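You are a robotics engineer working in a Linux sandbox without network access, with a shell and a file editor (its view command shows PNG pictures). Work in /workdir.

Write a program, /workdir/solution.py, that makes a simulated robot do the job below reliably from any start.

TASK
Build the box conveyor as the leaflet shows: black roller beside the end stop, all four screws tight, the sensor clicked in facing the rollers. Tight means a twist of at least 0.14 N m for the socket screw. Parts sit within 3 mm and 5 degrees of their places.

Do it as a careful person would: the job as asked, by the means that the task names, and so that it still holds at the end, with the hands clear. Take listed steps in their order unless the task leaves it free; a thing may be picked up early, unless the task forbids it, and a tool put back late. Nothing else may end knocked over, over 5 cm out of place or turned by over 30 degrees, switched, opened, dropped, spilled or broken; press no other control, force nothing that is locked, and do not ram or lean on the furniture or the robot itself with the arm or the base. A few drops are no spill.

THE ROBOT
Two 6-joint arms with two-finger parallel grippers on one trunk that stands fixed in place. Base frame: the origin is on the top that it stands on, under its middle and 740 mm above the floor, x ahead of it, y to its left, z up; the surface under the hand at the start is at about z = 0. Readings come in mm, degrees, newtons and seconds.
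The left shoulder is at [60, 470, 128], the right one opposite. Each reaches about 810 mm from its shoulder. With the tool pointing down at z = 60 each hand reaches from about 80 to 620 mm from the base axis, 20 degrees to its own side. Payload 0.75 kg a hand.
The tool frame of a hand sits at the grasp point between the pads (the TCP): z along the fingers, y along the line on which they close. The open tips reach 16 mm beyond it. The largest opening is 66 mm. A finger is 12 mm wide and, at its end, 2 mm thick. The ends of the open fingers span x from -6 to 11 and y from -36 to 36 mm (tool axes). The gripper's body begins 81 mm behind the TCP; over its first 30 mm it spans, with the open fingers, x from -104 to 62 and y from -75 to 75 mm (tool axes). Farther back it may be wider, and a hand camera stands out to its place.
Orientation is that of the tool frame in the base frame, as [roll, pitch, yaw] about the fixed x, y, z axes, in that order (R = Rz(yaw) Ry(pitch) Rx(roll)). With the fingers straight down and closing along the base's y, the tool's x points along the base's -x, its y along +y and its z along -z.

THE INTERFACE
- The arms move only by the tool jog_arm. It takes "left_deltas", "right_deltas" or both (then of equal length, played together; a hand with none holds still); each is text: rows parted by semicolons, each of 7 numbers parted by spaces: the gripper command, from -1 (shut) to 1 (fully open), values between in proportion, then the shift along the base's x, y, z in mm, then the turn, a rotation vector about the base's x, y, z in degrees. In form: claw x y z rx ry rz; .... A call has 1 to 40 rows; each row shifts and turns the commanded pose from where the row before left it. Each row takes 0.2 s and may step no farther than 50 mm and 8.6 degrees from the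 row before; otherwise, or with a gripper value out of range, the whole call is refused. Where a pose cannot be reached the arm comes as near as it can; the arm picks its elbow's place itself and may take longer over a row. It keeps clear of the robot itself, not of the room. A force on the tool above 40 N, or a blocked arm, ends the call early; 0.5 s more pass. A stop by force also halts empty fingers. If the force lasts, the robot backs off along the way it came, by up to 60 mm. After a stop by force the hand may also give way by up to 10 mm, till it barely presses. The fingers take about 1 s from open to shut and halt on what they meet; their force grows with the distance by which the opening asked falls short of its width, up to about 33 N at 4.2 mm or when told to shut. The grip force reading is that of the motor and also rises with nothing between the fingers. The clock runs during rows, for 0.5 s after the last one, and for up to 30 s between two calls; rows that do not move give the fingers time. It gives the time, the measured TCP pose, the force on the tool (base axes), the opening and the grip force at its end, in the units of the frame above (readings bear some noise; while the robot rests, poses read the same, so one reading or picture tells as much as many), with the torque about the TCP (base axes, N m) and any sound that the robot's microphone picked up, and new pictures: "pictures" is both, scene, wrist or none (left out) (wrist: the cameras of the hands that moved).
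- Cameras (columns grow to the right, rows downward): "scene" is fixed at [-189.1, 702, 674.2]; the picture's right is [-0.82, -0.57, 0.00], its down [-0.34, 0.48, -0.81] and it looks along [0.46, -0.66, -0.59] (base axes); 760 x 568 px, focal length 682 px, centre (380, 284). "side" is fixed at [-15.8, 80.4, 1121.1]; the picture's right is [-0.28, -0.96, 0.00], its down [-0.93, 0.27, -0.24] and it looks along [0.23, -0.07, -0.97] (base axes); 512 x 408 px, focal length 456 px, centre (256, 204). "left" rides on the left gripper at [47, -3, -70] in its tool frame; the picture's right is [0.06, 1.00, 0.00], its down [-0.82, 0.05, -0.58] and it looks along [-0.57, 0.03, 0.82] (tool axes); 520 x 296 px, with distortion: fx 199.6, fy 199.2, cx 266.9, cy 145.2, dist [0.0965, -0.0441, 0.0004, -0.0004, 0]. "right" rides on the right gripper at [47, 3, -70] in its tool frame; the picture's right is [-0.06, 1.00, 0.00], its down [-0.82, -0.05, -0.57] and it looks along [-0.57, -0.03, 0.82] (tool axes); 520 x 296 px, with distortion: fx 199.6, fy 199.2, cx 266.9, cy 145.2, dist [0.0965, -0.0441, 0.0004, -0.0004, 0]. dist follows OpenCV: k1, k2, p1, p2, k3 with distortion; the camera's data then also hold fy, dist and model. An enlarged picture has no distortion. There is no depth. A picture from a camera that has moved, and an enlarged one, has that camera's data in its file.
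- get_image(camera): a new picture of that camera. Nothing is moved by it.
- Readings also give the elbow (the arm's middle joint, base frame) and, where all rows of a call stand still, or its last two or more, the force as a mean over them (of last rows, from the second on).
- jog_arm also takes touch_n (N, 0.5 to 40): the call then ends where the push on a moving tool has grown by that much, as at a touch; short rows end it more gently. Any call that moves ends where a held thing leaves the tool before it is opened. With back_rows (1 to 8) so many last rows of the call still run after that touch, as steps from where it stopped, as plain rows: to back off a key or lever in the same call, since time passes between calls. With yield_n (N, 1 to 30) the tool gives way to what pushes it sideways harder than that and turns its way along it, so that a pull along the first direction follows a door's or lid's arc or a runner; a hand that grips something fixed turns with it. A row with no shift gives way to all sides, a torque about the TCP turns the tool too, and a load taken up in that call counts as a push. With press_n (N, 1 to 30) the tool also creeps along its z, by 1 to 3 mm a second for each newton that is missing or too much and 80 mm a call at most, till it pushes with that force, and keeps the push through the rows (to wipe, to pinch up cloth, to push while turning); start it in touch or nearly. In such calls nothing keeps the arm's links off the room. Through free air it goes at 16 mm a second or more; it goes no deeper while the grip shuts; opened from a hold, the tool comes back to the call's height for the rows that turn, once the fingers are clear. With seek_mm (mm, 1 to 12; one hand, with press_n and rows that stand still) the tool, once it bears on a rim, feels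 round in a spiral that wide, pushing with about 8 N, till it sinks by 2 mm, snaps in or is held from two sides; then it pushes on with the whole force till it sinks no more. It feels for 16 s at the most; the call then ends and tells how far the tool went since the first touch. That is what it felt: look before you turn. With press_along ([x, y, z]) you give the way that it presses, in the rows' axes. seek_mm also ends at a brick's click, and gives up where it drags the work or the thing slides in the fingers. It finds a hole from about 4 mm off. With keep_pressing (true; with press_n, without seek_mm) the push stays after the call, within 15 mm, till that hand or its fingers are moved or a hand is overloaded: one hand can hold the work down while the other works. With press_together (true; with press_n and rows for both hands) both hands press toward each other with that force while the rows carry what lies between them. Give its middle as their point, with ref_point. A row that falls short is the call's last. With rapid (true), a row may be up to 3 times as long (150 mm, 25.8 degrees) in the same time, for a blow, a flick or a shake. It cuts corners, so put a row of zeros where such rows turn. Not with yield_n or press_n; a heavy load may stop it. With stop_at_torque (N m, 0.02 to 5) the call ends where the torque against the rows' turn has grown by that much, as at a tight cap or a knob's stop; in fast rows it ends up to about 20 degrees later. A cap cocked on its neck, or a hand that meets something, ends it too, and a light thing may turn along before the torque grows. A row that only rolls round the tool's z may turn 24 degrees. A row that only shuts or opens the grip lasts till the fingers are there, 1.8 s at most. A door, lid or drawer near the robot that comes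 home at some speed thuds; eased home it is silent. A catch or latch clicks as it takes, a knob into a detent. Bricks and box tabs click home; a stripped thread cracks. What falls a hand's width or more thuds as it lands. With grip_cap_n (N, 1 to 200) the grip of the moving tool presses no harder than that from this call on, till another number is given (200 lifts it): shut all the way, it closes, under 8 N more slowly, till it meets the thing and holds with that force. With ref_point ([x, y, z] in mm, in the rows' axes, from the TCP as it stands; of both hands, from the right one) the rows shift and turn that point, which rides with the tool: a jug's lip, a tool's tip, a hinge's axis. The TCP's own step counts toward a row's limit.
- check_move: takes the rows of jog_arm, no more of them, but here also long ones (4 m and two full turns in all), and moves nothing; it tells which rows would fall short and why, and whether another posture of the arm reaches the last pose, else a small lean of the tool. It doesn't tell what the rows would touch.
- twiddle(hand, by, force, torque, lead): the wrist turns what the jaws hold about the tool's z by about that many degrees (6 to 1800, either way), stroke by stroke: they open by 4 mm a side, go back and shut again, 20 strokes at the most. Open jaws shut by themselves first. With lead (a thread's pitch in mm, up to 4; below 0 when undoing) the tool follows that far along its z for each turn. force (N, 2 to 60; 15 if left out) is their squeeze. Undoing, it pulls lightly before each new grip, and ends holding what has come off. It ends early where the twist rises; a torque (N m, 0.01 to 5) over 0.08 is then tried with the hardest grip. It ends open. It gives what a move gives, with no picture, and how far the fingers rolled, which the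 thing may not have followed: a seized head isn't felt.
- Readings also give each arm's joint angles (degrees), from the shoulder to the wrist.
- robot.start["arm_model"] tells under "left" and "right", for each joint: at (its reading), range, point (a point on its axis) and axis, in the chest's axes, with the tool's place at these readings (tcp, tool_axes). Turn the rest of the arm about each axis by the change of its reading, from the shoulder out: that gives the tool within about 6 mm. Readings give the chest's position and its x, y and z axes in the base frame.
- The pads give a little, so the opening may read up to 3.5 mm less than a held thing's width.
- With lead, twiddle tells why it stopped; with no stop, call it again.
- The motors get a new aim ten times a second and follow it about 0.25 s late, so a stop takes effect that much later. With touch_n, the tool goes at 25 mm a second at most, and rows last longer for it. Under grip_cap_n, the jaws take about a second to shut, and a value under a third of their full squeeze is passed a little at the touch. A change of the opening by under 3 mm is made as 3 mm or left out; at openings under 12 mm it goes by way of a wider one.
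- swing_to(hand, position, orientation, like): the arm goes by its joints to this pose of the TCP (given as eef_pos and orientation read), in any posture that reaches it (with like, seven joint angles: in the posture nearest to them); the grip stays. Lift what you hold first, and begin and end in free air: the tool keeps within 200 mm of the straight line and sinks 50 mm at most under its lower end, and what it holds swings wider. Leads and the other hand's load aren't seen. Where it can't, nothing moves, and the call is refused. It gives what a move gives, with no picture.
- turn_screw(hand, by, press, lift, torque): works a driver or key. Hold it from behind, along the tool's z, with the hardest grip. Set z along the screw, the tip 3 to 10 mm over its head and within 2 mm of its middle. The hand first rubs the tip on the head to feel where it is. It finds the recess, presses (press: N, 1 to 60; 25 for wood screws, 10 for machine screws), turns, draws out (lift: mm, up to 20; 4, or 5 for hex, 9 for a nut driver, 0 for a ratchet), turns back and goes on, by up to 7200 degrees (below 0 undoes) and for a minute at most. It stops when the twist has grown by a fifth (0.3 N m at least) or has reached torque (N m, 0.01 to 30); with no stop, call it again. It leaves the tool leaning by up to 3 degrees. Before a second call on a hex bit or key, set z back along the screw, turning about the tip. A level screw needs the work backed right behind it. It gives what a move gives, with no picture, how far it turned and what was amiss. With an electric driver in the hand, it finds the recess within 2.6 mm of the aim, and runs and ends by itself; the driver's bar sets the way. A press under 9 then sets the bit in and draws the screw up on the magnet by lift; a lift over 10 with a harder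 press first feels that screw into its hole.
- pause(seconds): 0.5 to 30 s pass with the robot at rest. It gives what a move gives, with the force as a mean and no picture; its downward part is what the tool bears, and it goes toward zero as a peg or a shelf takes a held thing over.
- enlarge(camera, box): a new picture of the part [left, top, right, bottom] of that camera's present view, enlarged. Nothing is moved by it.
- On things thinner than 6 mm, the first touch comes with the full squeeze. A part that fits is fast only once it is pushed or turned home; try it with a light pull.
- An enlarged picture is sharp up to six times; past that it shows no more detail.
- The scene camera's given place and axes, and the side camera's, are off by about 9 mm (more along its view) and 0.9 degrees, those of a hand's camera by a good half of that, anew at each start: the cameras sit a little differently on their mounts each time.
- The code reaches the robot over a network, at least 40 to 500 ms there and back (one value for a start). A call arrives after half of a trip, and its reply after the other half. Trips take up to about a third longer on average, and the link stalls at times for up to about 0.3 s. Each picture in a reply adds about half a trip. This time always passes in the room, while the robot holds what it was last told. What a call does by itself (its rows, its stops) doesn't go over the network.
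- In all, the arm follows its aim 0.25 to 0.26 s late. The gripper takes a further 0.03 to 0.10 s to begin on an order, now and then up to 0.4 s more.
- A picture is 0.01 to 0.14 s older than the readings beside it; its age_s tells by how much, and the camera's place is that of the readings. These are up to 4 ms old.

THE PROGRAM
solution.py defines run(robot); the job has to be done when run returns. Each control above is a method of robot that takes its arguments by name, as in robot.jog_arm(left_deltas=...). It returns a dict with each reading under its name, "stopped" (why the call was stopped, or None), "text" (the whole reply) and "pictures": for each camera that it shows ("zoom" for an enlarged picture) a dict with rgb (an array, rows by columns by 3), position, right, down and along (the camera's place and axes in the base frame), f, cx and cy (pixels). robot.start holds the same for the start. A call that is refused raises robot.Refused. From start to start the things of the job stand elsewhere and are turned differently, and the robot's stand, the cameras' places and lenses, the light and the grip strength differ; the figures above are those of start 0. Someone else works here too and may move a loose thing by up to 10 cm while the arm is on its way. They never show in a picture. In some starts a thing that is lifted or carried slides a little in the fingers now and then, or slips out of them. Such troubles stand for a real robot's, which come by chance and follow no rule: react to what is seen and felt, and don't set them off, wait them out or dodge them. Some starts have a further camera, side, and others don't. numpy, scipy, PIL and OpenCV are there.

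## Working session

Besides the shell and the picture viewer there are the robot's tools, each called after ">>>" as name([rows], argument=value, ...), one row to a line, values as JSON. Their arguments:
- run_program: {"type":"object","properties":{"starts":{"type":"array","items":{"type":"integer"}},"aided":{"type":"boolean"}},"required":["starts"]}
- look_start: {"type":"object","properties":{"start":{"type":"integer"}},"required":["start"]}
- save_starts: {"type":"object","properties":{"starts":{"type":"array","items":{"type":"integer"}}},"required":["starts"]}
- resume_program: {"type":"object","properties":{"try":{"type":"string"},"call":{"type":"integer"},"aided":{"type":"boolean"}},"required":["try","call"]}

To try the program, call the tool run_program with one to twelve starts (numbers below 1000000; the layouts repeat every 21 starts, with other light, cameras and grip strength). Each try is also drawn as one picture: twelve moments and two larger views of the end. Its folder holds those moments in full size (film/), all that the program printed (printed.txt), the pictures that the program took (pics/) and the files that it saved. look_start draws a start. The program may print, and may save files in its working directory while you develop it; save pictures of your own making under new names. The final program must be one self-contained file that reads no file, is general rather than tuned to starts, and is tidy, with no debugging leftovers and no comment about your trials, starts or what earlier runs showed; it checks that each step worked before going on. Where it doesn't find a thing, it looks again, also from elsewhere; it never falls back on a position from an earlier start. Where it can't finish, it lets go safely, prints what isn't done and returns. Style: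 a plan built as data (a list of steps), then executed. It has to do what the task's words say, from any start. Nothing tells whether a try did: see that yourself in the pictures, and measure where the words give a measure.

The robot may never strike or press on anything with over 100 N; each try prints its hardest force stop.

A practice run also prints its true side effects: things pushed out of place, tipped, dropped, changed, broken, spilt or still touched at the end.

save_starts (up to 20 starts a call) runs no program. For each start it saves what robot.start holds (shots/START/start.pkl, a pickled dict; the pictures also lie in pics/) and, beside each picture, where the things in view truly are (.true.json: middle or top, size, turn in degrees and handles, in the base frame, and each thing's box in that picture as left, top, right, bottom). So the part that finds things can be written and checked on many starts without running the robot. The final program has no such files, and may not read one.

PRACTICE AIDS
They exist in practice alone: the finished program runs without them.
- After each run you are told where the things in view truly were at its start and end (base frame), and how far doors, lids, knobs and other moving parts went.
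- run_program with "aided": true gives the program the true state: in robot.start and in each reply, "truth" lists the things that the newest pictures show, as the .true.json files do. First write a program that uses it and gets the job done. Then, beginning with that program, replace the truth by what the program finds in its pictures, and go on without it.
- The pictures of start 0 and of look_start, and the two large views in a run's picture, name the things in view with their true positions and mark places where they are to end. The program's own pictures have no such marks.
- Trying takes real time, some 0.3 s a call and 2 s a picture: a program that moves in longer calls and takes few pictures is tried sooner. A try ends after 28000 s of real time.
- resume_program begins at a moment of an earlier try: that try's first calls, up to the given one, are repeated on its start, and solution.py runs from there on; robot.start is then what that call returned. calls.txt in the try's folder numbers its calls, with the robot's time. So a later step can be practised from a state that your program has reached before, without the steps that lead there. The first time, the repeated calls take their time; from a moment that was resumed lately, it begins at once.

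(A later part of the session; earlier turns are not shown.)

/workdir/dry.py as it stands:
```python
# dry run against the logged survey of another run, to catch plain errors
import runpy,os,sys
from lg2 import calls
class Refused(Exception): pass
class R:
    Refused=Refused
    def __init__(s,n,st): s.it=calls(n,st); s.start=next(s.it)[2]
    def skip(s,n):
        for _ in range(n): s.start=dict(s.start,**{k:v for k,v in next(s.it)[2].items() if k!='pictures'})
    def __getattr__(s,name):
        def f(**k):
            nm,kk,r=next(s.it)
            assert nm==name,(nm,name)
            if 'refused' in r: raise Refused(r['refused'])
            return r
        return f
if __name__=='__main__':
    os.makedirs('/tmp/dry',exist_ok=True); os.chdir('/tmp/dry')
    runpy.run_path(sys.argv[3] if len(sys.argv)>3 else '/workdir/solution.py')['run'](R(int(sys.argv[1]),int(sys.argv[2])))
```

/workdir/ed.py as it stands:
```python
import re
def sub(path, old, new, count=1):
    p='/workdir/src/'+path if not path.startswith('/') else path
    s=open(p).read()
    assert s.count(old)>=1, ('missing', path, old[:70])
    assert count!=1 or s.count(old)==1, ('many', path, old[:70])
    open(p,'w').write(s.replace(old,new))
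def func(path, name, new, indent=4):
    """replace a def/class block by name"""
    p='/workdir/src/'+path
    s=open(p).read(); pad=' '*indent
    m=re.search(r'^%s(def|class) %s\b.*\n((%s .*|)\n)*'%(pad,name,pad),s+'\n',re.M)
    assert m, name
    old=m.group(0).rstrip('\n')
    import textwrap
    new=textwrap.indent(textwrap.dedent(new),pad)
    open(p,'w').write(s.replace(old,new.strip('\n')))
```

```bash
cd /workdir && cat src/j_plan.py
```

```text
# ---------------------------------------------------------------- grasps and routes

BACK_OFF = 45.0
TABLE = Shape().box((-500, 1000), (-1000, 1000), (-50, -1.5)).solids


def down(yaw, pitch=0.0):
    """The tool pointing down; a positive pitch lifts the side of its camera."""
    return turn(z=yaw) @ turn(y=180 + pitch)


class Hold:
    """A way to hold a part: the tool's pose in the part's axes, the width gripped, and the opening on the way there."""

    def __init__(self, T, width, opening, cost):
        self.T, self.width, self.opening, self.cost = T, width, opening, cost


def allow(kind, T, depth, width, cost=0.0):
    """Adds holds that bring a point of the pads, so far from the fingers' ends, to the origin of T."""
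    for spare, tight in ((15, 0.0), (8, 2.0)):
        kind.holds.append(Hold(T @ shift(-2.0, 0, depth - 16), width, width + spare, cost + tight))


def list_holds():
    pitches = (-36, -24, -12, 0, 12, 24, 36)
    for kind in ROLLERS:
        kind.turns = [turn(x=roll) @ turn(z=yaw) for roll in range(0, 360, 10) for yaw in (0, 180)]
        for x, pitch in product((-26, -16, -6, 8, 22), pitches):
            hold = shift(x) @ down(0, pitch)
            unseen = apply(inv(hold), (-62, 0, 0))[0] - 42
            allow(kind, hold, 7, 2 * kind.radius, (x / 22) ** 2 + np.clip(unseen, 0, 4))
    for kind in (RAIL, END_STOP):
        kind.turns = [np.eye(4), turn(z=180)]
        kind.skews = [turn(x=roll) @ T for roll in (-17, -10, 10, 17) for T in kind.turns]
    for x, z, pitch in product((0, -8, 8, -18, 18, -30, 30), (-2, 0, 2), pitches):
        allow(RAIL, shift(x, 0, z + 5.5 * abs(np.sin(pitch * RAD))) @ down(0, pitch), 0, 26, (x / 5) ** 2 + z + 2)
    for x, z, pitch in product((0, -12, 12, -28, 28), (6, 10), pitches):
        allow(END_STOP, shift(x, 0, z) @ down(0, pitch), 6, 20, (x / 8) ** 2 + z / 4)
    for yaw, pitch in product((0, 180), range(-180, 180, 10)):
        for z in (0, 6, 12):
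            allow(SENSOR, shift(z=z) @ down(yaw + 90, pitch), 6, 24, 3.0 * (-50 < pitch < -10))
        allow(SENSOR, shift(0, -1.5, 10) @ down(yaw, pitch), 6, 23, 15)
    SCREW.turns = [turn(z=yaw) for yaw in range(0, 360, 10)]
    for depth, pitch in product((3, 5), (-110, -95, -81, -65, -48, -40, -32, -20, 0, 20, 32, 40, 48, 65, 81, 95, 110)):
        allow(SCREW, shift(z=10) @ down(0, pitch), depth, 13, (5 - depth) / 2 + (pitch > 0) * 2)
    for kind in (SCREW, *ROLLERS):
        kind.skews = [T @ shift(y=y) for y in (-5, 5) for T in kind.turns]
    for lean, yaw, depth in product((81, 90), (0, 180), (2.5, 4)):
        allow(SCREW, turn(x=-lean) @ down(yaw), depth, 27.5, 3)


def strain(arm, tools):
    """How near the joints come to their limits at these poses; infinite beyond them, except a little at the elbow."""
    q = arm.links.joints(tools) - arm.calibration.offsets()
    margin = np.minimum(q - JOINT_RANGES[:, 0], JOINT_RANGES[:, 1] - q)
    cost = 3 * (np.clip(1 - margin / 18, 0, 1) ** 2).sum(-1) + 25 * (margin[..., 2] < 0)
    return np.where((margin + (0, 0, 7, 0, 0, 0)).min(-1) < 0, np.inf, cost)


def room_for(arm, tools, opening, solids, extra=np.zeros((0, 4)), far=20.0):
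    """How far the hand (with extra balls) and the forearm stay from the solids at each of these poses."""
    balls = np.vstack([hand_balls(opening), extra])
    centres = balls[:, :3] @ np.swapaxes(tools[:, :3, :3], 1, 2) + tools[:, None, :3, 3]
    elbows, wrists = arm.links.elbows(arm.links.joints(tools)), tools[:, :3, 3] - arm.links.hand * tools[:, :3, 2]
    forearm = np.stack([elbows + share * (wrists - elbows) for share in (0, 0.3, 0.6, 0.8)], 1)
    radii, fingers = balls[:, 3] + 3 * (balls[:, 3] > 0), balls[:, 3] == 0
    groups = ((centres[:, fingers], 0.0), (centres[:, ~fingers], radii[~fingers]), (forearm, 40.0))
    return np.min([clearances(points, radius, solids, far).min(1) for points, radius in groups], 0)


def leaning(tools):
    """A cost for how far the tool leans, and for how far its fingers stand at different heights."""
    tilt, slant = np.degrees(np.arccos(np.clip(-tools[..., 2, 2], -1, 1))), np.degrees(np.arcsin(np.abs(tools[..., 2, 1]).clip(0, 1)))
    return np.where((tilt < 53) & (slant < 32), (tilt / 30) ** 2 + (slant / 12) ** 2, np.inf)


def rate(arm, kind, holds, T, solids, given=0.0, most=900, picking=False):
    """For each hold of a part at T: the cost (added to the given one) of its best turn, and that turn."""
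    turns = np.array(kind.turns + kind.skews * picking)
    tools = (T @ turns)[None] @ np.array([hold.T for hold in holds])[:, None]
    cost = leaning(tools) + np.reshape(given, (-1, 1))
    cost[:, len(kind.turns):] += 6
    chosen = np.nonzero(np.isfinite(cost))
    ways = np.array([tools[chosen], tools[chosen] @ shift(z=-BACK_OFF / 2), tools[chosen] @ shift(z=-BACK_OFF),
                     raised(tools[chosen], BACK_OFF / 2), raised(tools[chosen], BACK_OFF)])
    estimate = cost[chosen] + strain(arm, ways[::2]).max(0)
    best = np.argsort(estimate)[:min(most, np.isfinite(estimate).sum())]
    openings, final = np.array([holds[h].opening for h in chosen[0][best]]), np.full(cost.shape, np.inf)
    for opening in set(openings):
        each = best[openings == opening]
        poses = ways[:, each].reshape(-1, 4, 4)
        room = room_for(arm, poses, opening, solids, far=8.0).reshape(5, -1).min(0)
        room = np.minimum(room, 2 * room_for(arm, ways[0, each], opening, TABLE))
        final[chosen[0][each], chosen[1][each]] = np.where(room > 0.8, estimate[each] + 14 / np.clip(room, 0.8, 8) - 1.75, np.inf)
    return final.min(1), turns[final.argmin(1)]


class Move:
    """A pick: which arm takes which thing how, and where it lays it down if it cannot bring it to its goal."""

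    def __init__(self, cost=np.inf, arm=None, thing=None, hold=None, turn=None, spot=None):
        self.cost, self.arm, self.thing, self.hold, self.turn, self.spot = cost, arm, thing, hold, turn, spot

    def tool(self):
        return self.thing.T @ self.turn @ self.hold.T


class Planner:
    def __init__(self, world, arms):
        self.world, self.arms, self.chance = world, arms, np.random.default_rng(1)
        self.failures = dict.fromkeys(arms, 0)

    def burden(self, thing):
        """A cost for each hold of a thing: high if other parts lean on it, and mixed up if the fingers have missed it before."""
        lifted = np.array([apply(raised(thing.T, dz), thing.kind.spine) for dz in (12, 24)])
        others = [s for other in self.world.things if other is not thing and other.kind in PARTS for s in other.solids()]
        leant_on = clearances(lifted, 0.4 * thing.kind.radius, others).min(initial=1) < 0
        return 25.0 * leant_on + thing.misses * self.chance.uniform(1, 9, len(thing.kind.holds))

    def finals(self, kind, goal, solids):
        """For each arm, the cost of each hold at the goal; one that would merely set the part upright counts as a long detour."""
        base = np.array([hold.cost for hold in kind.holds])
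        detour = base + 50 + 3 * leaning(goal @ np.array([hold.T for hold in kind.holds]))
        return {arm: np.minimum(rate(arm, kind, kind.holds, goal, solids, base + 4 * self.failures[arm])[0], detour) for arm in self.arms}

    def first_move(self, things, goal, aside, most=900):
        """The best way to bring one of these things to the goal, or to a spot from which it can get there."""
        kind, best, sources = things[0].kind, Move(), []
        base, finals = np.array([hold.cost for hold in kind.holds]), self.finals(kind, goal, self.world.solids(things))
        for thing, arm in product(things, self.arms):
            costs, turns = rate(arm, kind, kind.holds, thing.T, self.world.solids([thing]), base + self.burden(thing), most, True)
            sources.append((costs, arm, thing, turns))
            total = costs + np.where(finals[arm] - base < 50, finals[arm] - base, np.inf)
            if total.min() < best.cost and not aside:
                best = Move(total.min(), arm, thing, kind.holds[total.argmin()], turns[total.argmin()])
        costs, arm, thing, turns = min(sources, key=lambda source: source[0].min())
        if best.cost > costs.min() + 18 and np.isfinite(costs.min()):
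            cost, h, spot = self.relay(arm, kind, kind.holds, costs, finals, self.world.solids([thing]))
            if cost + 12 < best.cost:
                best = Move(cost, arm, thing, kind.holds[h], turns[h], spot)
        return self.first_move(things, goal, aside, 30000) if best.arm is None and most < 30000 else best

    def free_spots(self, kind, solids):
        """Some poses in which a part would lie on the bare table, each with the room around it."""
        bare, count = self.world.bare, int(3000 + kind.length ** 2 / 5)
        green = cv2.erode((closed(bare.values.astype(np.float32), 2) > 0.6).astype(np.uint8), disc((kind.radius + 8) / bare.cell))
        turned = np.array([turn(z=yaw) @ rest for yaw in range(0, 360, 3) for rest in kind.rests[:1 if kind is SCREW else 3]])
        spots = self.chance.choice(turned, count)
        spots[:, :2, 3] = self.chance.uniform((90, -430), (480, 430), (count, 2))
        spines = kind.spine @ np.swapaxes(spots[:, :3, :3], 1, 2) + spots[:, None, :3, 3]
        column, row = np.moveaxis(np.clip(bare.cells(spines), 0, np.array(green.shape[::-1]) - 1), -1, 0)
        on_top = green[row, column].all(1)
        room = clearances(spines[on_top], kind.radius, solids, 40.0).min(1)
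        return zip(spots[on_top][room > 14], room[room > 14])

    def relay(self, arm, kind, holds, costs, finals, solids):
        """The best free spot at which this arm can lay a part down so that an arm can take it on to its goal."""
        best, tried = (np.inf, 0, None), 0
        for spot, room in self.free_spots(kind, solids):
            first = rate(arm, kind, holds, spot, solids, costs, 10)[0] + (40 - room) / 8
            if first.min() < best[0]:
                second = min(rate(other, kind, kind.holds, spot, solids, finals[other], 10)[0].min() for other in self.arms)
                best, tried = min(best, (first.min() + min(second, 100), first.argmin(), spot), key=lambda b: b[0]), tried + 1
            if tried > (400 if best[0] > 50 else 150):
                break
        return best

    def route(self, arm, goal):
        """Joint angles of the lowest path to the goal that keeps the arm and its load clear."""
        start, solids, options = arm.tool, self.world.solids() + TABLE, []
        limits = JOINT_RANGES.T + arm.calibration.offsets()
        load = np.c_[apply(inv(arm.hold.T), arm.part.spine), np.full(len(arm.part.spine), arm.part.radius)] if arm.part else np.zeros((0, 4))
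        for height, share in product((0, 120, 165, 215, 270), (0, 0.5, 1)):
            ups = [arm.links.drawn_in(raised(T, max(height - T[2, 3], 0)), 0) if height > T[2, 3] else T for T in (start, goal)]
            q = arm.links.joints(np.array([start, ups[0]] + [arm.links.drawn_in(T, share) for T in ups if share] + [ups[1], goal]))
            q[1:-1] = np.clip(q[1:-1], np.minimum(limits[0], q[[0, -1]].min(0)), np.maximum(limits[1], q[[0, -1]].max(0)))
            tools = arm.links.tools(np.vstack([np.linspace(a, b, 2 + int(np.abs(b - a).max() / 2.5)) for a, b in zip(q, q[1:])]))
            room = room_for(arm, tools, arm.gap, solids, load, 30.0)
            need = np.minimum(*(room[k] + 0.3 * np.linalg.norm(tools[:, :3, 3] - tools[k, :3, 3], axis=1) for k in (0, -1))).clip(None, 22)
            options.append(((room - need).min(), arm.links.tools(q)))
            if options[-1][0] > -1:
                break
        return [arm.joints_for(T) for T in max(options, key=lambda option: option[0])[1][1:]]


list_holds()
```

```bash
cd /workdir && sed -n 1,260p src/k_job.py
```

```text
# ---------------------------------------------------------------- the job

# Places for looking, given for the left hand: x, y, z, yaw and pitch.
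SURVEY = [(330, 130, 235, 0, 0), (370, 130, 215, 70, -10), (350, 130, 215, -80, 10), (200, 130, 215, -80, 0), (220, 130, 215, 0, 20),
          (200, 150, 215, 80, 0), (300, 400, 215, 80, 0), (300, 400, 215, 0, 20), (300, 400, 215, -80, 0), (390, 400, 215, 0, 0)]
PARKING = (300, 410, 225, 0, 0)
FINGER_BOX, PIXELS_PER_MM = (150, 70, 400, 200), 3.5
IN_HAND_COVER = spread(3, 0.5, 2, 1.0, 4, 1.0)
SLIP_COVER = spread(4, 0.6, 4, 1.5, 9, 1.5)
PADS = np.array(list(product((-2, 2, 6), [0], (4, 8, 12, 15))), float)
TIGHT, HEAD = 0.14, 11.7  # the twist asked of a screw, and the opening that the fingers read on its head


def station(arm, x, y, z, yaw, pitch):
    return shift(x, arm.sign * y, z) @ down(arm.sign * yaw, pitch)


class Job:
    def __init__(self, robot):
        self.robot, self.sounds, belief = robot, [], Belief()
        self.arms = [Arm(robot, side, belief, self.sounds) for side in ("left", "right")]
        self.world = World(belief, self.arms)
        self.planner = Planner(self.world, self.arms)
        self.last_seen, self.lost = np.array([300.0, 0.0, 0.0]), False

    # ---- moving and looking

    def travel(self, arm, goal):
        for other in self.arms:
            if other is not arm:
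                self.park(other)
        arm.follow(self.planner.route(arm, goal))

    def park(self, arm):
        goal = station(arm, *PARKING)
        if np.linalg.norm(gap_to(arm.tool, goal)[:3]) > 40:
            arm.follow(self.planner.route(arm, goal))

    def pictures(self, arm, *focus):
        """A wide view, and a close one of each set of points."""
        views = [arm.eye.view(arm.picture(), arm.gap)]
        for points in focus:
            pixels = np.clip(views[0].project(points), 0, views[0].size)
            half = np.maximum(np.ptp(pixels, axis=0) / 2 + 14, (52, 36))
            middle = np.clip((pixels.min(0) + pixels.max(0)) / 2 + (5, -2), half, views[0].size - half)
            if half[0] < 170 and half[1] < 140:
                f = PIXELS_PER_MM * np.linalg.norm(np.mean(points, 0) - views[0].T[:3, 3])
                views.append(arm.eye.view(shrunk(arm.picture(np.r_[middle - half, middle + half]), f), arm.gap))
        return views

    def survey(self):
        """Calibrates both hands on the frame and finds all things."""
        world, views = self.world, []
        for arm in self.arms:
            arm.open(WIDEST)
            pictures = []
            for place in SURVEY:
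                self.travel(arm, station(arm, *place))
                pictures += [arm.picture()] if pictures else [arm.picture(FINGER_BOX), arm.picture()]
            arm.eye.tune(pictures[:5], arm.gap)
            own = [arm.eye.view(picture, arm.gap) for picture in pictures[1:]]
            if not any(world.find_frame([own[k] for k in order]) for order in ((2, 0, 4), (4, 3, 0), (3, 2, 1))):
                raise Trouble("the frame is not in sight")
            for k in (4, 3, 0, 1, 5, 7, 8, 9, 6):
                world.observe([own[k]], world.frame)
            views += own
        world.find_room([view.eye.correct(view) for view in views])
        world.find_all(views)
        for kind in PARTS:
            if world.missing(kind):
                self.hunt(kind)

    def hunt(self, kind):
        """Looks for missing parts from other places, first from near where something was last seen."""
        world, views, self.lost = self.world, [], False
        for arm in sorted(self.arms, key=lambda a: -a.sign * self.last_seen[1]):
            arm.open(WIDEST)
            goals = [moved(station(arm, *place), self.planner.chance.uniform(-1, 1, 6) * (20, 20, 0, 0, 0, 8)) for place in SURVEY]
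            for goal in sorted(goals, key=lambda T: np.linalg.norm(T[:2, 3] - self.last_seen[:2])):
                self.travel(arm, goal)
                views += self.pictures(arm)
                world.tie(views[-1])
                if len(views) > 1:
                    world.search(views, kind, 0.77 if len(views) < 6 else 0.72, FLOORS[:1 if len(views) % 4 else 3])
                if not world.missing(kind):
                    return
        world.search(views, kind, 0.64, FLOORS)
        if kind in (SENSOR, END_STOP) and world.missing(kind):
            for _, T in sorted(world.leads(views, kind, FLOORS), key=lambda lead: -lead[0])[:1]:
                world.add(kind, T)

    def lose(self, thing):
        self.last_seen, self.lost = thing.T[:3, 3], True
        self.world.refuted.append(self.last_seen)
        self.world.remove(thing)
        raise Trouble(f"the {thing.kind.name} is not where it was")

    def look_at(self, arm, thing):
        """Pictures of a thing from where the hand is; they also renew the frame's pose if they show it."""
        views, frame = self.pictures(arm, np.vstack([corners for _, corners in thing.solids()])), self.world.frame
        if sighted(views[0], apply(raised(frame.T, WALL_TOP), frame.kind.spine), []).mean() > 0.3:
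            self.world.observe(views[:1], frame)
        return views

    def approach(self, thing):
        """Brings a hand to where it has a good view of a thing, from another side each time; gives that arm."""
        solids, blockers, options = self.world.solids(), self.world.blockers([thing]), []
        for arm, yaw, pitch in product(self.arms, range(-180, 180, 15), (-25, 0, 25)):
            T = shift(*thing.T[:3, 3]) @ down(yaw, pitch) @ shift(z=-65 - thing.kind.radius)
            eye = (T @ arm.eye.mount)[:3, 3]
            covered = hidden(eye, apply(thing.T, thing.kind.spine), blockers).mean() + (thing.kind is SENSOR and not faces(thing.T, eye))
            cost = strain(arm, T) + 100 / max(room_for(arm, T[None], WIDEST, solids)[0], 0.1) + 20 * covered
            options.append((cost + abs(pitch) / 10 + self.planner.chance.uniform(0, 8), arm, T))
        _, arm, T = min(options, key=lambda option: option[0])
        arm.open(WIDEST)
        self.travel(arm, T)
        return arm

    def sight(self, arm, thing):
        """Measures a loose thing from close by."""
        if not self.world.confirm(self.look_at(arm, thing), thing):
            self.lose(thing)

    def loaded(self):
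        """The arm that holds a part, if any."""
        return next((arm for arm in self.arms if arm.part), None)

    def goal_of(self, kind):
        """Where the next part of a kind belongs."""
        return self.world.frame.T @ next(step.seat for step in PLAN if step.kind is kind and step not in self.world.seated)

    def check_grip(self, arm):
        """Notices when the part has left the fingers."""
        if arm.part and not -5.5 < arm.gap - arm.hold.width < 4:
            name, self.last_seen, self.lost, arm.part = arm.part.name, arm.tool[:3, 3], True, None
            raise Trouble(f"the {name} is not in the fingers")

    def measure(self, arm, *focus):
        """Measures where the frame is and how the part sits in the fingers, allowing for a slip; tells whether it made the part out."""
        self.check_grip(arm)
        kind, to_part, taken = arm.part, adjoint(arm.hold.T @ shift(z=12)), arm.tool @ inv(arm.taken)
        views, blockers = self.pictures(arm, *focus), self.world.blockers()
        fit = kept = refine(kind, views, taken, to_part @ IN_HAND_COVER @ to_part.T, blockers, arm.load())
        if fit.share < (0.6 if kind in ROLLERS else 0.72):
            slips = [taken @ twist(to_part @ (x, 0, z, 0, pitch, 0)) for x, z, pitch in product((0, -8, 8), (0, 5, -7), (0, -15, 15))]
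            fits = [refine(kind, views, T, to_part @ SLIP_COVER @ to_part.T, blockers) for T in slips]
            pinched = [f for f in fits if f.good and clearances(apply(arm.tool, PADS)[None], 0.0, kind.shape.placed(f.T)).min() < 0]
            fit = max([kept] + pinched, key=lambda f: f.score + 0.08 * kept.count * (f is kept))
        CUR['hand'] = '%.2f/%d' % (fit.share, fit.count)
        if fit.good:
            sight = unit(fit.T[:3, 3] - views[0].T[:3, 3])
            doubt = 0.5 * (kind.length < 60) * sight @ (taken[:3, 3] - fit.T[:3, 3])  # the size of a small part says little of its distance
            arm.hold = Hold(inv(shift(*doubt * sight) @ fit.T) @ arm.tool, arm.hold.width, arm.hold.opening, 0.0)
            arm.taken = arm.taken if fit is kept else arm.hold.T
        self.world.observe(views, self.world.frame, blockers=kind.shape.placed(arm.load()))
        return fit.good

    # ---- picking and laying down

    def pick(self, move):
        """Takes a thing up, unless it turns out to lie elsewhere than was planned for."""
        arm, thing = move.arm, move.thing
        planned = move.tool()
        arm.open(move.hold.opening)
        self.travel(arm, planned @ shift(z=-BACK_OFF))
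        for distance in (BACK_OFF / 2, 8):
            self.sight(arm, thing)
            change = gap_to(planned, move.tool())
            if np.linalg.norm(change[:3]) > 7 or np.linalg.norm(change[3:]) > 9:
                return
            arm.slide(move.tool() @ shift(z=-distance))
        thing.misses += 1
        if arm.settle(move.tool() @ shift(z=-8), 1.2, 3) < 4:
            arm.slide(move.tool())
            if arm.settle(move.tool(), 1.2, 1) < 7:
                arm.open(0)
        if not -5.5 < arm.gap - move.hold.width < 4:
            arm.open(move.hold.opening)
            arm.slide(arm.tool @ shift(z=-BACK_OFF))
            raise Trouble(f"the fingers missed the {thing.kind.name}")
        slip = untwist(inv(move.tool()) @ arm.tool) * (1, 0, 1, 0, 1, 0)
        arm.part, arm.hold = thing.kind, Hold(move.hold.T @ twist(slip), move.hold.width, move.hold.opening, 0.0)
        arm.taken, arm.origin, arm.spot, arm.misses = arm.hold.T, arm.load(), move.spot, 0
        self.world.remove(thing)
        arm.slide(raised(arm.tool, BACK_OFF), pace=10)
        self.check_grip(arm)

    def fetch(self, things, aside=False):
        """Takes up one of the things; if none seems to offer a hold, has a closer look at them."""
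        move = self.planner.first_move(things, self.goal_of(things[0].kind), aside)
        if move.arm:
            return self.pick(move)
        for thing in things:
            self.sight(self.approach(thing), thing)
        raise Trouble(f"no hand can get hold of the {things[0].kind.name}")

    def let_go(self, arm):
        """Opens the fingers and backs off; gives the thing that was held."""
        thing = self.world.add(arm.part, arm.load())
        arm.part = None
        arm.open(arm.hold.opening)
        arm.slide(arm.tool @ shift(z=-BACK_OFF / 2))
        arm.slide(arm.tool @ shift(z=-BACK_OFF / 2))
        return thing

    def landing(self, arm, T):
        """How the held part is best turned to come down at T, or None if it cannot."""
        costs, turns = rate(arm, arm.part, [arm.hold], T, self.world.solids())
        return turns[0] if np.isfinite(costs[0]) else None

    def lay_down(self, arm):
        """Lays the part on a free spot of the table from which it can be taken to its seat, or else back where it was."""
        kind, solids = arm.part, self.world.solids()
        self.measure(arm, apply(arm.load(), kind.spine))
        if arm.spot is None or self.landing(arm, arm.spot) is None:
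            finals = self.planner.finals(kind, self.goal_of(kind), solids)
            arm.spot = self.planner.relay(arm, kind, [arm.hold], np.zeros(1), finals, solids)[2]
        spot = arm.origin
        if arm.spot is not None:
            spot = arm.spot @ self.landing(arm, arm.spot)
            spot = raised(spot, -kind.lowest(spot))
        self.travel(arm, raised(spot, BACK_OFF) @ arm.hold.T)
        self.measure(arm, apply(arm.load(), kind.spine))
        arm.slide(raised(spot, 8) @ arm.hold.T)
        arm.slide(raised(spot, -3) @ arm.hold.T, pace=4, free=False)
        self.sight(arm, self.let_go(arm))

    # ---- fitting parts

    def accept(self, arm, thing, step):
        """Looks whether a thing is home in the seat of a step, and if so counts it to the frame."""
        home = self.world.is_home(self.look_at(arm, thing), thing, step.seat)
        if home:
            self.world.build_in(thing, step)
        return home

    def insert(self, arm, step, turned):
        """Brings the held part into its seat; tells whether it is there when the hand has let go."""
        kind, world = arm.part, self.world

        def aim(height, x=0.0, y=0.0):
            return raised(world.frame.T @ shift(x, y) @ step.seat, height) @ turned @ arm.hold.T

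        def height():
            return (arm.load()[:3, 3] - (world.frame.T @ step.seat)[:3, 3])[2]

        def measure():
            return self.measure(arm, *[apply(world.frame.T @ step.seat, ends) for ends in kind.ends])

        arm.misses += 1
        self.travel(arm, aim(kind.above + 22))
        measure()
        arm.slide(aim(kind.above + 4))
        measure()
        arm.settle(aim(kind.above + 3), 0.8, 2)
        arm.slide(aim(kind.entry + 2), pace=6, free=False)
        probe, inside = kind.entry - 7, kind.entry - 4
        arm.slide(aim(probe), pace=4, free=False)
        for radius in (2.0, 3.5):
            if height() > inside:
```

```bash
cd /workdir && sed -n 261,500p src/k_job.py; cat tail.py
```

```text
                circle = [aim(probe, radius * np.cos(a), radius * np.sin(a)) for a in np.radians(np.arange(0, 406, 45))]
                arm.follow([arm.joints_for(T) for T in circle + [aim(probe)]], free=False)
        if height() < inside:
            arm.slide(aim(-4), pace=4, free=False)
            seen = measure()
            astray = np.abs(apply(arm.load(), kind.spine) - apply(world.frame.T @ step.seat @ turned, kind.spine))[:, :2].max()
            if height() < kind.play and (kind is not SCREW or (seen and astray < 3)):
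                return self.accept(arm, self.let_go(arm), step)
        self.planner.failures[arm] += 1
        arm.slide(aim(kind.above + 10))
        return False

    def seat(self, step):
        """One move towards seating a part; tells whether it is seated."""
        kind, world = step.kind, self.world
        goal, arm = world.frame.T @ step.seat, self.loaded()
        if arm:
            turned = self.landing(arm, goal) if arm.spot is None and arm.misses < 3 else None
            return self.lay_down(arm) if turned is None else self.insert(arm, step, turned)
        if world.missing(kind) and (self.lost or not world.of(kind)):
            self.hunt(kind)
        if not world.of(kind):
            raise Trouble(f"no {kind.name} is in sight")
        astray = [thing for thing in world.of(kind) if np.linalg.norm(thing.T[:3, 3] - goal[:3, 3]) < 30]
        for thing in astray[:1]:
            for _ in range(2):
                arm = self.approach(thing)
                if self.accept(arm, thing, step):
                    return True
            self.sight(arm, thing)
        return self.fetch(astray or world.of(kind))

    def reach_down(self, place, over, opening, yaws, pitches=(0,), roll=None):
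        """Brings the handier arm over a place on the frame; gives it, and its pose with the fingers' ends there."""
        options, solids = [], self.world.solids([self.world.frame])
        for arm, yaw, pitch in product(self.arms, yaws, pitches):
            T = shift(*place[:3, 3]) @ down(yaw, pitch) @ shift(z=-16)
            tools = np.array([self.world.frame.T @ raised(T, dz) for dz in (0, over)])
            cost = strain(arm, tools).mean() + 30 / max(room_for(arm, tools, opening, solids).min(), 0.1) + abs(pitch) / 4
            options.append((cost + (0 if roll is None else abs(arm.links.joints(tools[0])[5] - roll) / 10), arm, T))
        _, arm, T = min(options, key=lambda option: option[0])
        arm.open(opening)
        self.travel(arm, raised(self.world.frame.T @ T, over))
        return arm, T

    def gauge(self, arm, step):
        """How far the head of a screw that has been set stands over the rail."""
        frame, halfway = self.world.frame, raised(step.seat, 4)
        views = self.pictures(arm, np.vstack([corners for _, corners in SCREW.shape.placed(frame.T @ halfway)]))
        self.world.observe(views, frame)
        cover, blockers = spread(0.7, 0.7, 4, 2, 2, 0.01), self.world.blockers()
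        fits = [refine(SCREW, views, frame.T @ halfway, cover, blockers, frame.T @ raised(step.seat, z)) for z in np.linspace(0, 8, 4)]
        fit = max(fits, key=lambda f: f.score)
        if not fit.good:
            self.world.take_out(step.after)
            raise Trouble("the screw cannot be made out in its hole")
        return (inv(frame.T @ step.seat) @ fit.T)[2, 3]

    def tighten(self, step):
        """Turns a screw in with the fingers; tells whether its head is down and has twice taken more than the twist asked."""
        frame = self.world.frame
        arm, T = self.reach_down(step.seat @ shift(z=6), 25, 21, range(-180, 180, 10), roll=-145)
        self.gauge(arm, step)
        arm.settle(raised(frame.T @ T, 12), 0.7, 3)
        arm.slide(raised(frame.T @ T, -3), pace=4, free=False)
        rail, sinking, proofs = arm.reading[2, 3], 1.0, 0
        arm.slide(raised(arm.tool, 16))
        for _ in range(16):
            out = self.gauge(arm, step)
            if out < 1.3 and proofs >= 2:
                return True
            height, aside, turns = (1.8, 2.5, [12] * 24) if out < 1.3 else (out + 1.0, 1.5, [145] * 2)
            goal = frame.T @ T @ shift(-aside)
            goal = raised(goal, rail + height + sinking - arm.calibration.reading_for(goal)[2, 3])
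            arm.settle(raised(goal, 6), 0.7, 3)
            arm.slide(goal, pace=4, free=False)
            arm.relax()
            arm.open(0)
            sinking += 0.6 * (rail + height - arm.reading[2, 3])
            roll, z0 = arm.q[5], arm.reading[2, 3]
            twists = self.stroke(arm, turns) if abs(arm.gap - HEAD) < 2 else []
            note('  stroke', height, 'z', z0 - rail, arm.reading[2, 3] - rail, 'gap', arm.gap, fmt(twists, 2))
            proofs += sum(felt > TIGHT + 0.04 for felt in twists) >= 2 and arm.reading[2, 3] > rail + 0.3
            arm.open(21)
            arm.slide(raised(arm.tool, 14))
            arm.roll(roll - arm.q[5])
        return False

    def stroke(self, arm, turns):
        """Rolls the gripping hand till the fingers slip round the head, or off it; gives the twists felt."""
        twists = []
        try:
            for degrees in turns:
                if arm.gap > HEAD - 2 and sum(felt > TIGHT + 0.04 for felt in twists) < 3:
                    twists.append(arm.roll(degrees))
        except Trouble:
            if arm.gap > HEAD - 2:
                raise
        return twists

    def snapped(self):
        """Whether the sensor has been heard to snap in, and not to pop out since."""
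        return [sound for sound in self.sounds if sound in ("snap", "pop")][-1:] == ["snap"]

    def click(self, step):
        """Grips the sensor low down and pushes it straight into its socket, harder and harder; tells whether it is fast."""
        if self.snapped():
            return True
        frame = self.world.frame
        arm, T = self.reach_down(step.seat @ shift(z=-3), BACK_OFF, 52, (90, -90), (0, 4, -4, 8, -8, 14, -14, 20, -20))
        self.world.observe(self.pictures(arm), frame)
        arm.slide(raised(frame.T @ T, 25))
        self.world.observe(self.pictures(arm), frame)
        goal = frame.T @ T @ shift(-2.0)
        arm.settle(raised(goal, 8), 0.7, 3)
        arm.slide(goal, pace=4)
        arm.relax()
        try:
            arm.open(0)
            if abs(arm.gap - 23) > 2:
                self.world.take_out(step.after)
                raise Trouble("the sensor does not stand in its socket")
            q = arm.q
            for force in (5, 9, 13, 17, 22):
                if not self.snapped():
                    arm.push(q, force)
            arm.relax()
        finally:
            arm.open(52)
        arm.slide(raised(goal, BACK_OFF))
        return self.snapped()

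    def clear_frame(self, step):
        """One move towards taking out what lies in the frame; tells whether it is empty."""
        if self.loaded():
            return self.lay_down(self.loaded())
        for thing in self.world.of(*PARTS):
            points = apply(inv(self.world.frame.T) @ thing.T, thing.kind.spine)
            if ((np.abs(points[:, 0] - 10) < 180) & (np.abs(points[:, 1]) < 70)).any():
                return self.fetch([thing], aside=True)
        return True

    def find_things(self, step):
        self.survey()
        return True

    def rest(self, step):
        for arm in self.arms:
            self.park(arm)
        return True

    def recover(self):
        """After trouble: finds out what the hands still hold, and gets them clear."""
        for arm in self.arms:
            if arm.part:
                arm.open(0)
                if not -5.5 < arm.gap - arm.hold.width < 4:
                    self.last_seen, self.lost, arm.part = arm.tool[:3, 3], True, None
                    arm.open(arm.hold.opening)
            elif arm.opening == 0:
                arm.open(26)
            if arm.tool[2, 3] < 110:
                arm.slide(arm.links.drawn_in(raised(arm.tool, BACK_OFF), 0))

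    def do(self, step):
        """Works at a step till it is done, or till it has been tried too often."""
        troubled, self.planner.failures = False, dict.fromkeys(self.arms, 0)
        for _ in range(20):
            try:
                if troubled:
                    troubled = self.recover()
                if step.after and step.after not in self.world.seated and not self.do(step.after):
                    break
                if step.action(self, step):
                    return True
            except (Trouble, self.robot.Refused) as trouble:
                print(f"{step.name}: {trouble}")
                troubled = True
        return False

    def put_away(self, step):
        """One move towards empty hands; tells whether they are empty."""
        arm = self.loaded()
        return self.lay_down(arm) if arm else True


class Step:
    """What to do, with which kind of part, where that belongs on the frame, and which step must have seated it."""

    def __init__(self, name, action, kind=None, seat=None, after=None):
        self.name, self.action, self.kind, self.seat, self.after = name, action, kind, seat, after


def set_and_fasten(name, kind, seat, verb, action, depth):
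    first = Step(f"set {name}", Job.seat, kind, raised(seat, depth))
    return first, Step(f"{verb} {name}", action, seat=seat, after=first)


HOLES = [shift(x, y, WALL_TOP + 8) for y in (RAIL_LINE, -RAIL_LINE) for x in (SCREW_AT, -SCREW_AT)]
PLAN = [
    Step("find the parts", Job.find_things),
    Step("clear the frame", Job.clear_frame),
    *[Step(f"seat steel roller {k + 1}", Job.seat, STEEL_ROLLER, shift(x, 0, 40) @ turn(z=90)) for k, x in enumerate(SLOTS[-2::-1])],
    Step("seat the black roller", Job.seat, BLACK_ROLLER, shift(SLOTS[-1], 0, 40) @ turn(z=90)),
    *[Step(f"seat rail {k + 1}", Job.seat, RAIL, shift(0, y, WALL_TOP + 7)) for k, y in enumerate((RAIL_LINE, -RAIL_LINE))],
    *[step for k, hole in enumerate(HOLES) for step in set_and_fasten(f"screw {k + 1}", SCREW, hole, "tighten", Job.tighten, 5)],
    Step("seat the end stop", Job.seat, END_STOP, shift(END_WALL, 0, END_WALL_TOP + 16) @ turn(z=90)),
    *set_and_fasten("the sensor", SENSOR, shift(*SOCKET, 66), "click in", Job.click, 1),
    Step("take the hands away", Job.rest),
]
GIVING_UP = [Step("put down what is held", Job.put_away), PLAN[-1]]
def run(robot):
    job = Job(robot)
    for k, step in enumerate(PLAN):
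        if not job.do(step):
            for last in GIVING_UP:
                job.do(last)
            print("Not done:", ", ".join(left.name for left in PLAN[k:]))
            return
    print("The conveyor is built.")
```

```bash
cd /workdir && python3 - <<'E'
from ed import *
sub('j_plan.py','3.0 * (-50 < pitch < -10)','3.0 * (10 < pitch < 50)')
E
cat dev.py st.py rp.py fv.py su.py ld.py rec.py nt.sh t8.py | head -300
```

```text
import glob,pickle,numpy as np,cv2,time
np.set_printoptions(precision=2,suppress=True,linewidth=200)
exec(open('/workdir/head.py').read())
for _f in sorted(glob.glob('/workdir/src/*.py')): exec(compile(open(_f).read(),_f,'exec'))
from lg import *
from mont import mont
def undist(p):
    if 'dist' not in p: return p
    K=np.array([[p['f'],0,p['cx']-.5],[0,p['fy'],p['cy']-.5],[0,0,1]]); s=1.25
    K2=np.array([[p['f']*s,0,p['cx']*s-.5],[0,p['f']*s,p['cy']*s-.5],[0,0,1]])
    m=cv2.initUndistortRectifyMap(K,np.array(p['dist']),None,K2,(650,370),cv2.CV_32FC1)
    q=dict(p); q['rgb']=cv2.remap(p['rgb'],m[0],m[1],cv2.INTER_CUBIC,borderMode=cv2.BORDER_REPLICATE); q.update(f=p['f']*s,cx=p['cx']*s,cy=p['cy']*s); del q['dist']
    q['blind']=(m[0]<1)|(m[0]>518)|(m[1]<1)|(m[1]>294)
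    return q
def draw(view,items,scale=1.5,blockers=(),img=None):
    im=cv2.resize(np.clip(view.rgb[:,:,::-1],0,255).astype(np.uint8) if img is None else img,None,fx=scale,fy=scale,interpolation=cv2.INTER_CUBIC).copy()
    for k,(shape,T) in enumerate(items):
        m=Marks(view,shape,T,2,blockers,'plain',3.0)
        for p in m.pixels: 
            x,y=np.round((p+.5)*scale-.5).astype(int); im[max(y,0):y+1,max(x,0):x+1]=[(0,0,255),(0,255,255),(255,0,255),(0,255,0),(255,255,0)][k%5]
            if scale>=1.5: im[max(y,0):y+2,max(x,0):x+2]=im[y,x]
    return im
def tool(st,h): return pose(st[h+'_eef_pos'],Rotation.from_euler('xyz',st[h+'_orientation'],degrees=True).as_matrix())
from dev import *
import sys, __main__
def state(run,start,step):
    f=sorted(glob.glob('/workdir/runs/%03d_start%d/state%02d_*.pkl'%(run,start,step)))[0]
    class U(pickle.Unpickler):
        def persistent_load(s,n): return PLAN[int(n[4:])] if n.startswith('PLAN') else globals().get(n)
    return U(open(f,'rb')).load()[1]
if __name__=='__main__':
    job=state(*map(int,sys.argv[1:4]))
    for t in job.world.things: print(t.kind.name, t.T[:3,3], round(heading(t.T[:3,0])))
# replay a run with its own source (from the last saved state before the first wanted call); dump the refine calls at the wanted call numbers
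import sys,os,re,glob,pickle,numpy as np
from dry import R
from lg2 import rdir
class Done(BaseException): pass
n,st=int(sys.argv[1]),int(sys.argv[2]); want=[tuple(map(int,(a.split('-')*2)[:2])) for a in sys.argv[3:]]
os.makedirs('/tmp/dry%d'%st,exist_ok=True); os.chdir('/tmp/dry%d'%st)
G={'__name__':'sol','__file__':rdir(n,st)+'/src.py'}; exec(compile(open(G['__file__']).read(),'src.py','exec'),G)
states=[(int(re.findall(r'_(\d+)\.pkl',f)[0]),f) for f in glob.glob(rdir(n,st)+'/state*.pkl') if 'end' not in f]
states=sorted(s for s in states if s[0]<min(a for a,b in want)); robot=R(n,st); base=0
if states: base,G['RESUME']=states[-1]; robot.skip(base)
f0=G['refine']; out=[]; only=os.environ.get('KIND')
def refine(kind,views,guess,cover,blockers,start=None,**k):
    f=f0(kind,views,guess,cover,blockers,start,**k); c=G['REC'][0].n+base
    if c>max(b for a,b in want): raise Done
    if any(a<=c<=b for a,b in want) and (not only or kind.name.startswith(only)) and len(views)<=int(os.environ.get('NV',9)) and (not os.environ.get('ZOOM') or views[-1].f>300):
        out.append(dict(call=c,kind=kind.name,length=kind.length,fuzz=kind.shape.fuzz,rows=list(kind.shape.rows),solids=list(kind.shape.solids),guess=guess,cover=cover,blockers=blockers,start=start,T=f.T,share=f.share,count=f.count,fill=f.fill,truth=G['REC'][0].truth,
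            views=[dict(rgb=v.rgb.astype(np.float16),f=v.f,centre=v.centre,T=v.T,blind=v.blind,tool=v.tool) for v in views]))
    return f
G['refine']=refine; G['save_state']=lambda *a:None
try: G['run'](robot)
except Done: pass
pickle.dump(out,open(os.environ.get('OUT','/workdir/fits.pkl'),'wb')); print([(i,o['call'],o['kind'][:3],round(float(o['share']),2)) for i,o in enumerate(out)][:60])
from dev import *
def load_fits(f='/workdir/fits.pkl'):
    F=pickle.load(open(f,'rb'))
    for o in F:
        vs=[]
        for d in o['views']:
            v=View(dict(rgb=d['rgb'].astype(np.float32),f=d['f'],cx=d['centre'][0]+.5,cy=d['centre'][1]+.5),d['T']); v.blind=d['blind']; v.tool=d['tool']; vs.append(v)
        o['views']=vs; o['shape']=Shape(o.get('fuzz',.12)); o['shape'].rows=o['rows']; o['shape'].solids=o['solids']
        o['K']={(k.name,round(k.length)):k for k in LARGE+(SCREW,)}.get((o['kind'],round(o['length'])))
    return F
def show(F,idx,out='/workdir/v/a.png',cols=3,gain=1.0):
    ims=[];lab=[]
    for i in idx:
        o=F[i]
        for v in o['views']:
            img=np.clip(v.rgb[...,::-1]*gain,0,255).astype(np.uint8); img[v.blind]=img[v.blind]//2+(30,0,0)
            im=draw(v,[(o['shape'],o['T']),(o['shape'],o['guess'])][::-1],1,o['blockers'],img)
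            k=min(520/im.shape[1],300/im.shape[0]); ims.append(im if k>=1 else cv2.resize(im,None,fx=k,fy=k,interpolation=cv2.INTER_AREA)); lab.append('%d c%d %s %.2f'%(i,o['call'],o['kind'],o['share']))
    mont(ims,out,cols,1,lab)
if __name__=='__main__':
    import sys; F=load_fits(); show(F,list(map(int,sys.argv[1:])) or range(len(F)))
from sv import *
NAME={'brake roller':'black roller','guide rail':'rail','socket screw':'screw','box sensor':'sensor'}
def detect(st,n=11):
    B,arms,V,truth=survey_views(n,st); W=World(B,arms)
    for a in arms:
        vs=[v for v in V if v.eye is a.eye]
        assert W.find_frame([vs[2],vs[0],vs[4]])
        for k in (4,3,0,1,5,7,8,9,6): W.observe([vs[k]],W.frame)
    W.find_room([v.eye.correct(v) for v in V])
    W.find_all(V)
    return W,arms,V,truth
if __name__=='__main__':
  import sys
  for st in map(int,sys.argv[1:]):
    t0=time.time(); W,arms,V,truth=detect(st); print('--',st,'%.1fs'%(time.time()-t0),'missing',[k.name for k in LARGE+(SCREW,) if W.missing(k)],end=' ')
    P=W.of(*PARTS); A=np.array([t.T[:3,3] for t in P]); B=np.array([min([x['centre'] for x in truth if NAME.get(x['name'],x['name'])==t.kind.name]+[[999]*3],key=lambda c:np.linalg.norm(c-t.T[:3,3])) for t in P])
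    M=cv2.estimateAffinePartial2D(A[:,:2].astype('f'),B[:,:2].astype('f'),ransacReprojThreshold=4)[0]; D=np.c_[A[:,:2]@M[:,:2].T+M[:,2],A[:,2]]-B
    for t,d in zip(P,D): print('%s %.0f/%.0f'%(t.kind.name[:3],np.hypot(*d[:2]),d[2]),end=' ')
    print()
    pickle.dump(([(t.kind.name,t.kind.length,t.T) for t in W.things],W.room,W.top,[a.calibration.x for a in arms]),open('w%d.pkl'%st,'wb'))
import pickle
def load(run,start):
    out=[]
    with open('runs/%03d_start%d/log.pkl'%(run,start),'rb') as f:
        while True:
            try: out.append(pickle.load(f))
            except EOFError: return out


# ---- development only
import pickle, time, traceback
def _pack(r):
    r = dict(r)
    if r.get('pictures'):
        r['pictures'] = {c: dict(p, rgb=cv2.imencode('.png', p['rgb'])[1]) for c, p in r['pictures'].items()}
    return r
class Rec:
    def __init__(s, robot):
        s._r = robot; s.start = robot.start; s.Refused = robot.Refused; s._f = open('log.pkl', 'wb'); s.n = 0; s.t = 0; s.truth = []
        pickle.dump(('start', {}, _pack(robot.start)), s._f)
    def __getattr__(s, name):
        def call(**k):
            s.n += 1
            try: r = getattr(s._r, name)(**k)
            except s.Refused as e:
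                pickle.dump((name, k, {'refused': str(e)}), s._f); s._f.flush(); note('REFUSED', name, e); raise
            pickle.dump((name, k, _pack(r)), s._f); s._f.flush(); s.t = r.get('t', s.t); s.truth = r.get('truth') or s.truth
            return r
        return call
_N = []
def note(*a):
    np.set_printoptions(precision=2, suppress=True, linewidth=200)
    if not _N: _N.append(open('notes.txt', 'w'))
    __import__('builtins').print('%d %.0fs' % (REC[0].n, REC[0].t), *['%.2f' % v if isinstance(v, float) else v for v in a], file=_N[0], flush=True)
REC = []
#!/bin/bash
# nt.sh RUN START STEP [m]
f=$(printf 'runs/%03d_start%d/notes.txt' $1 $2)
awk -v s=$3 '/ STEP /{on=($4==s)} on' $f | { if [ -z "$4" ]; then grep -v '   move\|search\|   open'; else grep -v search; fi; } | cut -c1-${W:-170}
from st import *
job=state(27,11,17); w=job.world; s=w.of(SCREW)[0]; arm=job.arms[1]; solids=w.solids([s]); T0=s.T
print('holder',w.of(HOLDER)[0].T[:3,3],'driver',apply(w.of(HOLDER)[0].T,(77.5,0,0)))
def show(title):
    print(title); t=time.time()
    for dy in (45,30,15,0,-15,-30):
        row=[]
        for dx in (-30,-15,0,15,30):
            c=[]
            for yaw in (0,40,-40):
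                T=shift(dx,dy)@pose(T0[:3,3],rot((0,0,yaw))@T0[:3,:3])
                v=rate(arm,SCREW,SCREW.holds,T,solids,0.0,3000,True)[0].min(); c.append('%2.0f'%v if np.isfinite(v) else ' .')
            row.append(' '.join(c))
        print('%4d'%dy,' | '.join(row))
    print((time.time()-t)/90)

rng=np.random.default_rng(0)
SCREW.skews=[turn(z=roll)@shift(0,y,10)@turn(x=yaw)@turn(y=p)@shift(z=-10) for roll,y,yaw,p in rng.uniform(-1,1,(500,4))*(180,2,32,7)]
show('dense')
print('edges',[state(27,k,1).world.room[-2][1][:,1].max() for k in (0,3,4,9,11,13,14,16)])
```

```bash
cd /workdir && cp fits.pkl f16.pkl; (KIND=sensor ZOOM=1 OUT=/workdir/f0.pkl timeout 500 python3 rp.py 27 0 975-995 1125-1210 | cut -c1-600) & 
cd /workdir; grep -n 'confirm\|plan' runs/027_start0/notes.txt | tail -32 | cut -c1-170; grep 'confirm\|!!' runs/027_start3/notes.txt | tail -20 | cut -c1-170; wait
```

```text
743:983 1481s   confirm True sensor 396.6 -461.6 13.7 err 1.6 4.4 2.7 fits sen:0.76/254/1.0
744:983 1481s  plan right sensor 396.6 -461.6 13.7 cost 5 tilt 42 hold 2 0 10 -98 -98 45 open 39 spot 413 -417 20
747:987 1488s   confirm True sensor 396.8 -461.6 13.4 err 1.8 4.4 2.4 fits sen:0.78/244/1.0
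749:990 1492s   confirm True sensor 396.4 -461.7 13.3 err 1.4 4.3 2.3 fits sen:0.82/251/1.0
765:1009 1518s   confirm True sensor 411.9 -418.8 20.4 err 1.9 5.2 0.4 fits sen:0.83/243/1.0
766:1009 1518s  plan right sensor 411.9 -418.8 20.4 cost 0 tilt 1 hold 2 0 16 127 -127 -0 open 39 spot False
769:1013 1531s   confirm True sensor 412.0 -416.9 20.0 err 2.0 7.1 -0.0 fits sen:0.78/369/0.8
770:1013 1531s  plan right sensor 412.0 -416.9 20.0 cost 18 tilt 50 hold 2 -0 10 39 39 84 open 39 spot 135 -318 10
773:1017 1540s   confirm True sensor 412.0 -415.5 20.3 err 2.0 8.5 0.3 fits sen:0.81/450/0.9
775:1020 1543s   confirm True sensor 411.4 -416.7 20.7 err 1.4 7.3 0.7 fits sen:0.80/485/0.9
788:1036 1572s   confirm True sensor 469.6 -426.2 10.4 err 1.6 5.8 -1.6 fits sen:0.83/449/1.0
789:1036 1572s  plan right sensor 469.6 -426.2 10.4 cost 14 tilt 39 hold 2 -0 10 98 -98 -45 open 39 spot False
792:1040 1584s   confirm True sensor 469.0 -426.4 10.5 err 1.0 5.6 -1.5 fits sen:0.84/460/1.0
794:1043 1588s   confirm True sensor 468.8 -426.4 10.5 err 0.8 5.6 -1.5 fits sen:0.85/494/1.0
838:1106 1720s  plan right sensor 470.0 -182.8 55.6 cost 8 tilt 2 hold 3 -0 16 122 -122 -11 open 39 spot False
841:1110 1723s   confirm False sensor 470.0 -182.8 55.6 err 15.0 -29.8 44.6 fits sen:0.00/0/0.0
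856:1127 1750s  plan right sensor 455.8 -149.1 12.7 cost 56 tilt 2 hold 14 -0 12 -77 -77 64 open 39 spot 103 -162 12
859:1131 1758s   confirm True sensor 453.8 -150.5 13.8 err -1.2 2.5 2.8 fits sen:0.69/231/1.0
860:1131 1758s  plan right sensor 453.8 -150.5 13.8 cost 23 tilt 35 hold 2 0 10 -98 -98 45 open 32 spot 403 -343 20
863:1135 1772s   confirm True sensor 454.8 -147.7 12.8 err -0.2 5.3 1.8 fits sen:0.67/245/0.9
865:1138 1777s   confirm True sensor 454.0 -149.0 13.1 err -1.0 4.0 2.1 fits sen:0.81/243/0.9
878:1154 1797s   confirm True sensor 394.1 -292.9 13.2 err 1.1 2.1 2.2 fits sen:0.83/216/1.0
879:1154 1797s  plan right sensor 394.1 -292.9 13.2 cost 12 tilt 43 hold -2 0 15 -104 104 -38 open 39 spot 396 -319 20
882:1158 1813s   confirm True sensor 392.9 -290.3 12.6 err -0.1 4.7 1.6 fits sen:0.85/252/0.8
883:1158 1813s  plan right sensor 392.9 -290.3 12.6 cost 15 tilt 45 hold -7 -0 18 -98 98 -45 open 39 spot 103 -59 20
886:1162 1821s   confirm True sensor 392.9 -289.9 12.7 err -0.1 5.1 1.7 fits sen:0.85/256/0.9
888:1165 1825s   confirm True sensor 392.6 -289.0 13.0 err -0.4 6.0 2.0 fits sen:0.82/280/0.5
901:1182 1853s   confirm True sensor 94.5 -127.3 13.2 err 0.5 2.7 2.2 fits sen:0.82/272/1.0
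902:1182 1853s  plan right sensor 94.5 -127.3 13.2 cost 15 tilt 45 hold -7 -0 18 -98 98 -45 open 39 spot 410 -406 20
905:1186 1862s   confirm True sensor 95.1 -127.1 13.0 err 1.1 2.9 2.0 fits sen:0.84/256/1.0
907:1189 1866s   confirm True sensor 96.9 -127.4 12.6 err 2.9 2.6 1.6 fits sen:0.73/279/0.9
920:1205 1895s   confirm True sensor 94.8 -111.6 13.2 err -0.2 3.4 2.2 fits sen:0.83/269/1.0
1262 2347s   confirm False screw 220.6 -325.0 14.9 err -10.4 3.0 -7.1 fits scr:0.49/141/1.0
1262 2347s !! set screw 4: the screw is not where it was
1280 2403s   confirm False screw 221.8 -326.2 15.2 err -9.2 1.8 -6.8 fits scr:0.53/130/1.0
1280 2403s !! set screw 4: the screw is not where it was
1292 2437s   confirm False screw 222.6 -325.7 16.9 err -8.4 2.3 -5.1 fits scr:0.50/136/1.0
1292 2437s !! set screw 4: the screw is not where it was
1305 2477s   confirm False screw 222.2 -325.6 17.1 err -8.8 2.4 -4.9 fits scr:0.48/139/1.0
1305 2477s !! set screw 4: the screw is not where it was
1315 2500s   confirm False screw 221.4 -326.1 17.4 err -9.6 1.9 -4.6 fits scr:0.51/130/1.0
1315 2500s !! set screw 4: the screw is not where it was
1325 2529s   confirm False screw 221.8 -325.9 17.3 err -9.2 2.1 -4.7 fits scr:0.58/132/1.0
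1325 2529s !! set screw 4: the screw is not where it was
1337 2561s   confirm False screw 221.8 -326.0 17.4 err -9.2 2.0 -4.6 fits scr:0.50/127/1.0
1337 2561s !! set screw 4: the screw is not where it was
1349 2593s   confirm False screw 222.4 -326.2 17.5 err -8.6 1.8 -4.5 fits scr:0.58/131/1.0
1349 2593s !! set screw 4: the screw is not where it was
1363 2639s   confirm False screw 220.5 -324.6 14.7 err -10.5 3.4 -7.3 fits scr:0.52/145/1.0
1363 2639s !! set screw 4: the screw is not where it was
1375 2672s   confirm False screw 221.8 -325.6 17.6 err -9.2 2.4 -4.4 fits scr:0.47/126/1.0
1375 2672s !! set screw 4: the screw is not where it was
1471 423FAIL
[(0, 983, 'sen', 0.81), (1, 983, 'sen', 0.76), (2, 983, 'sen', 0.46), (3, 983, 'sen', 0.76), (4, 983, 'sen', 0.81), (5, 983, 'sen', 0.77), (6, 983, 'sen', 0.45), (7, 983, 'sen', 0.75), (8, 983, 'sen', 0.76), (9, 987, 'sen', 0.82), (10, 987, 'sen', 0.78), (11, 987, 'sen', 0.46), (12, 987, 'sen', 0.77), (13, 987, 'sen', 0.81), (14, 987, 'sen', 0.76), (15, 987, 'sen', 0.46), (16, 987, 'sen', 0.77), (17, 987, 'sen', 0.78), (18, 990, 'sen', 0.85), (19, 990, 'sen', 0.74), (20, 990, 'sen', 0.47), (21, 990, 'sen', 0.76), (22, 990, 'sen', 0.85), (23, 990, 'sen', 0.76), (24, 990, 'sen', 0.46), (25, 990,
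```

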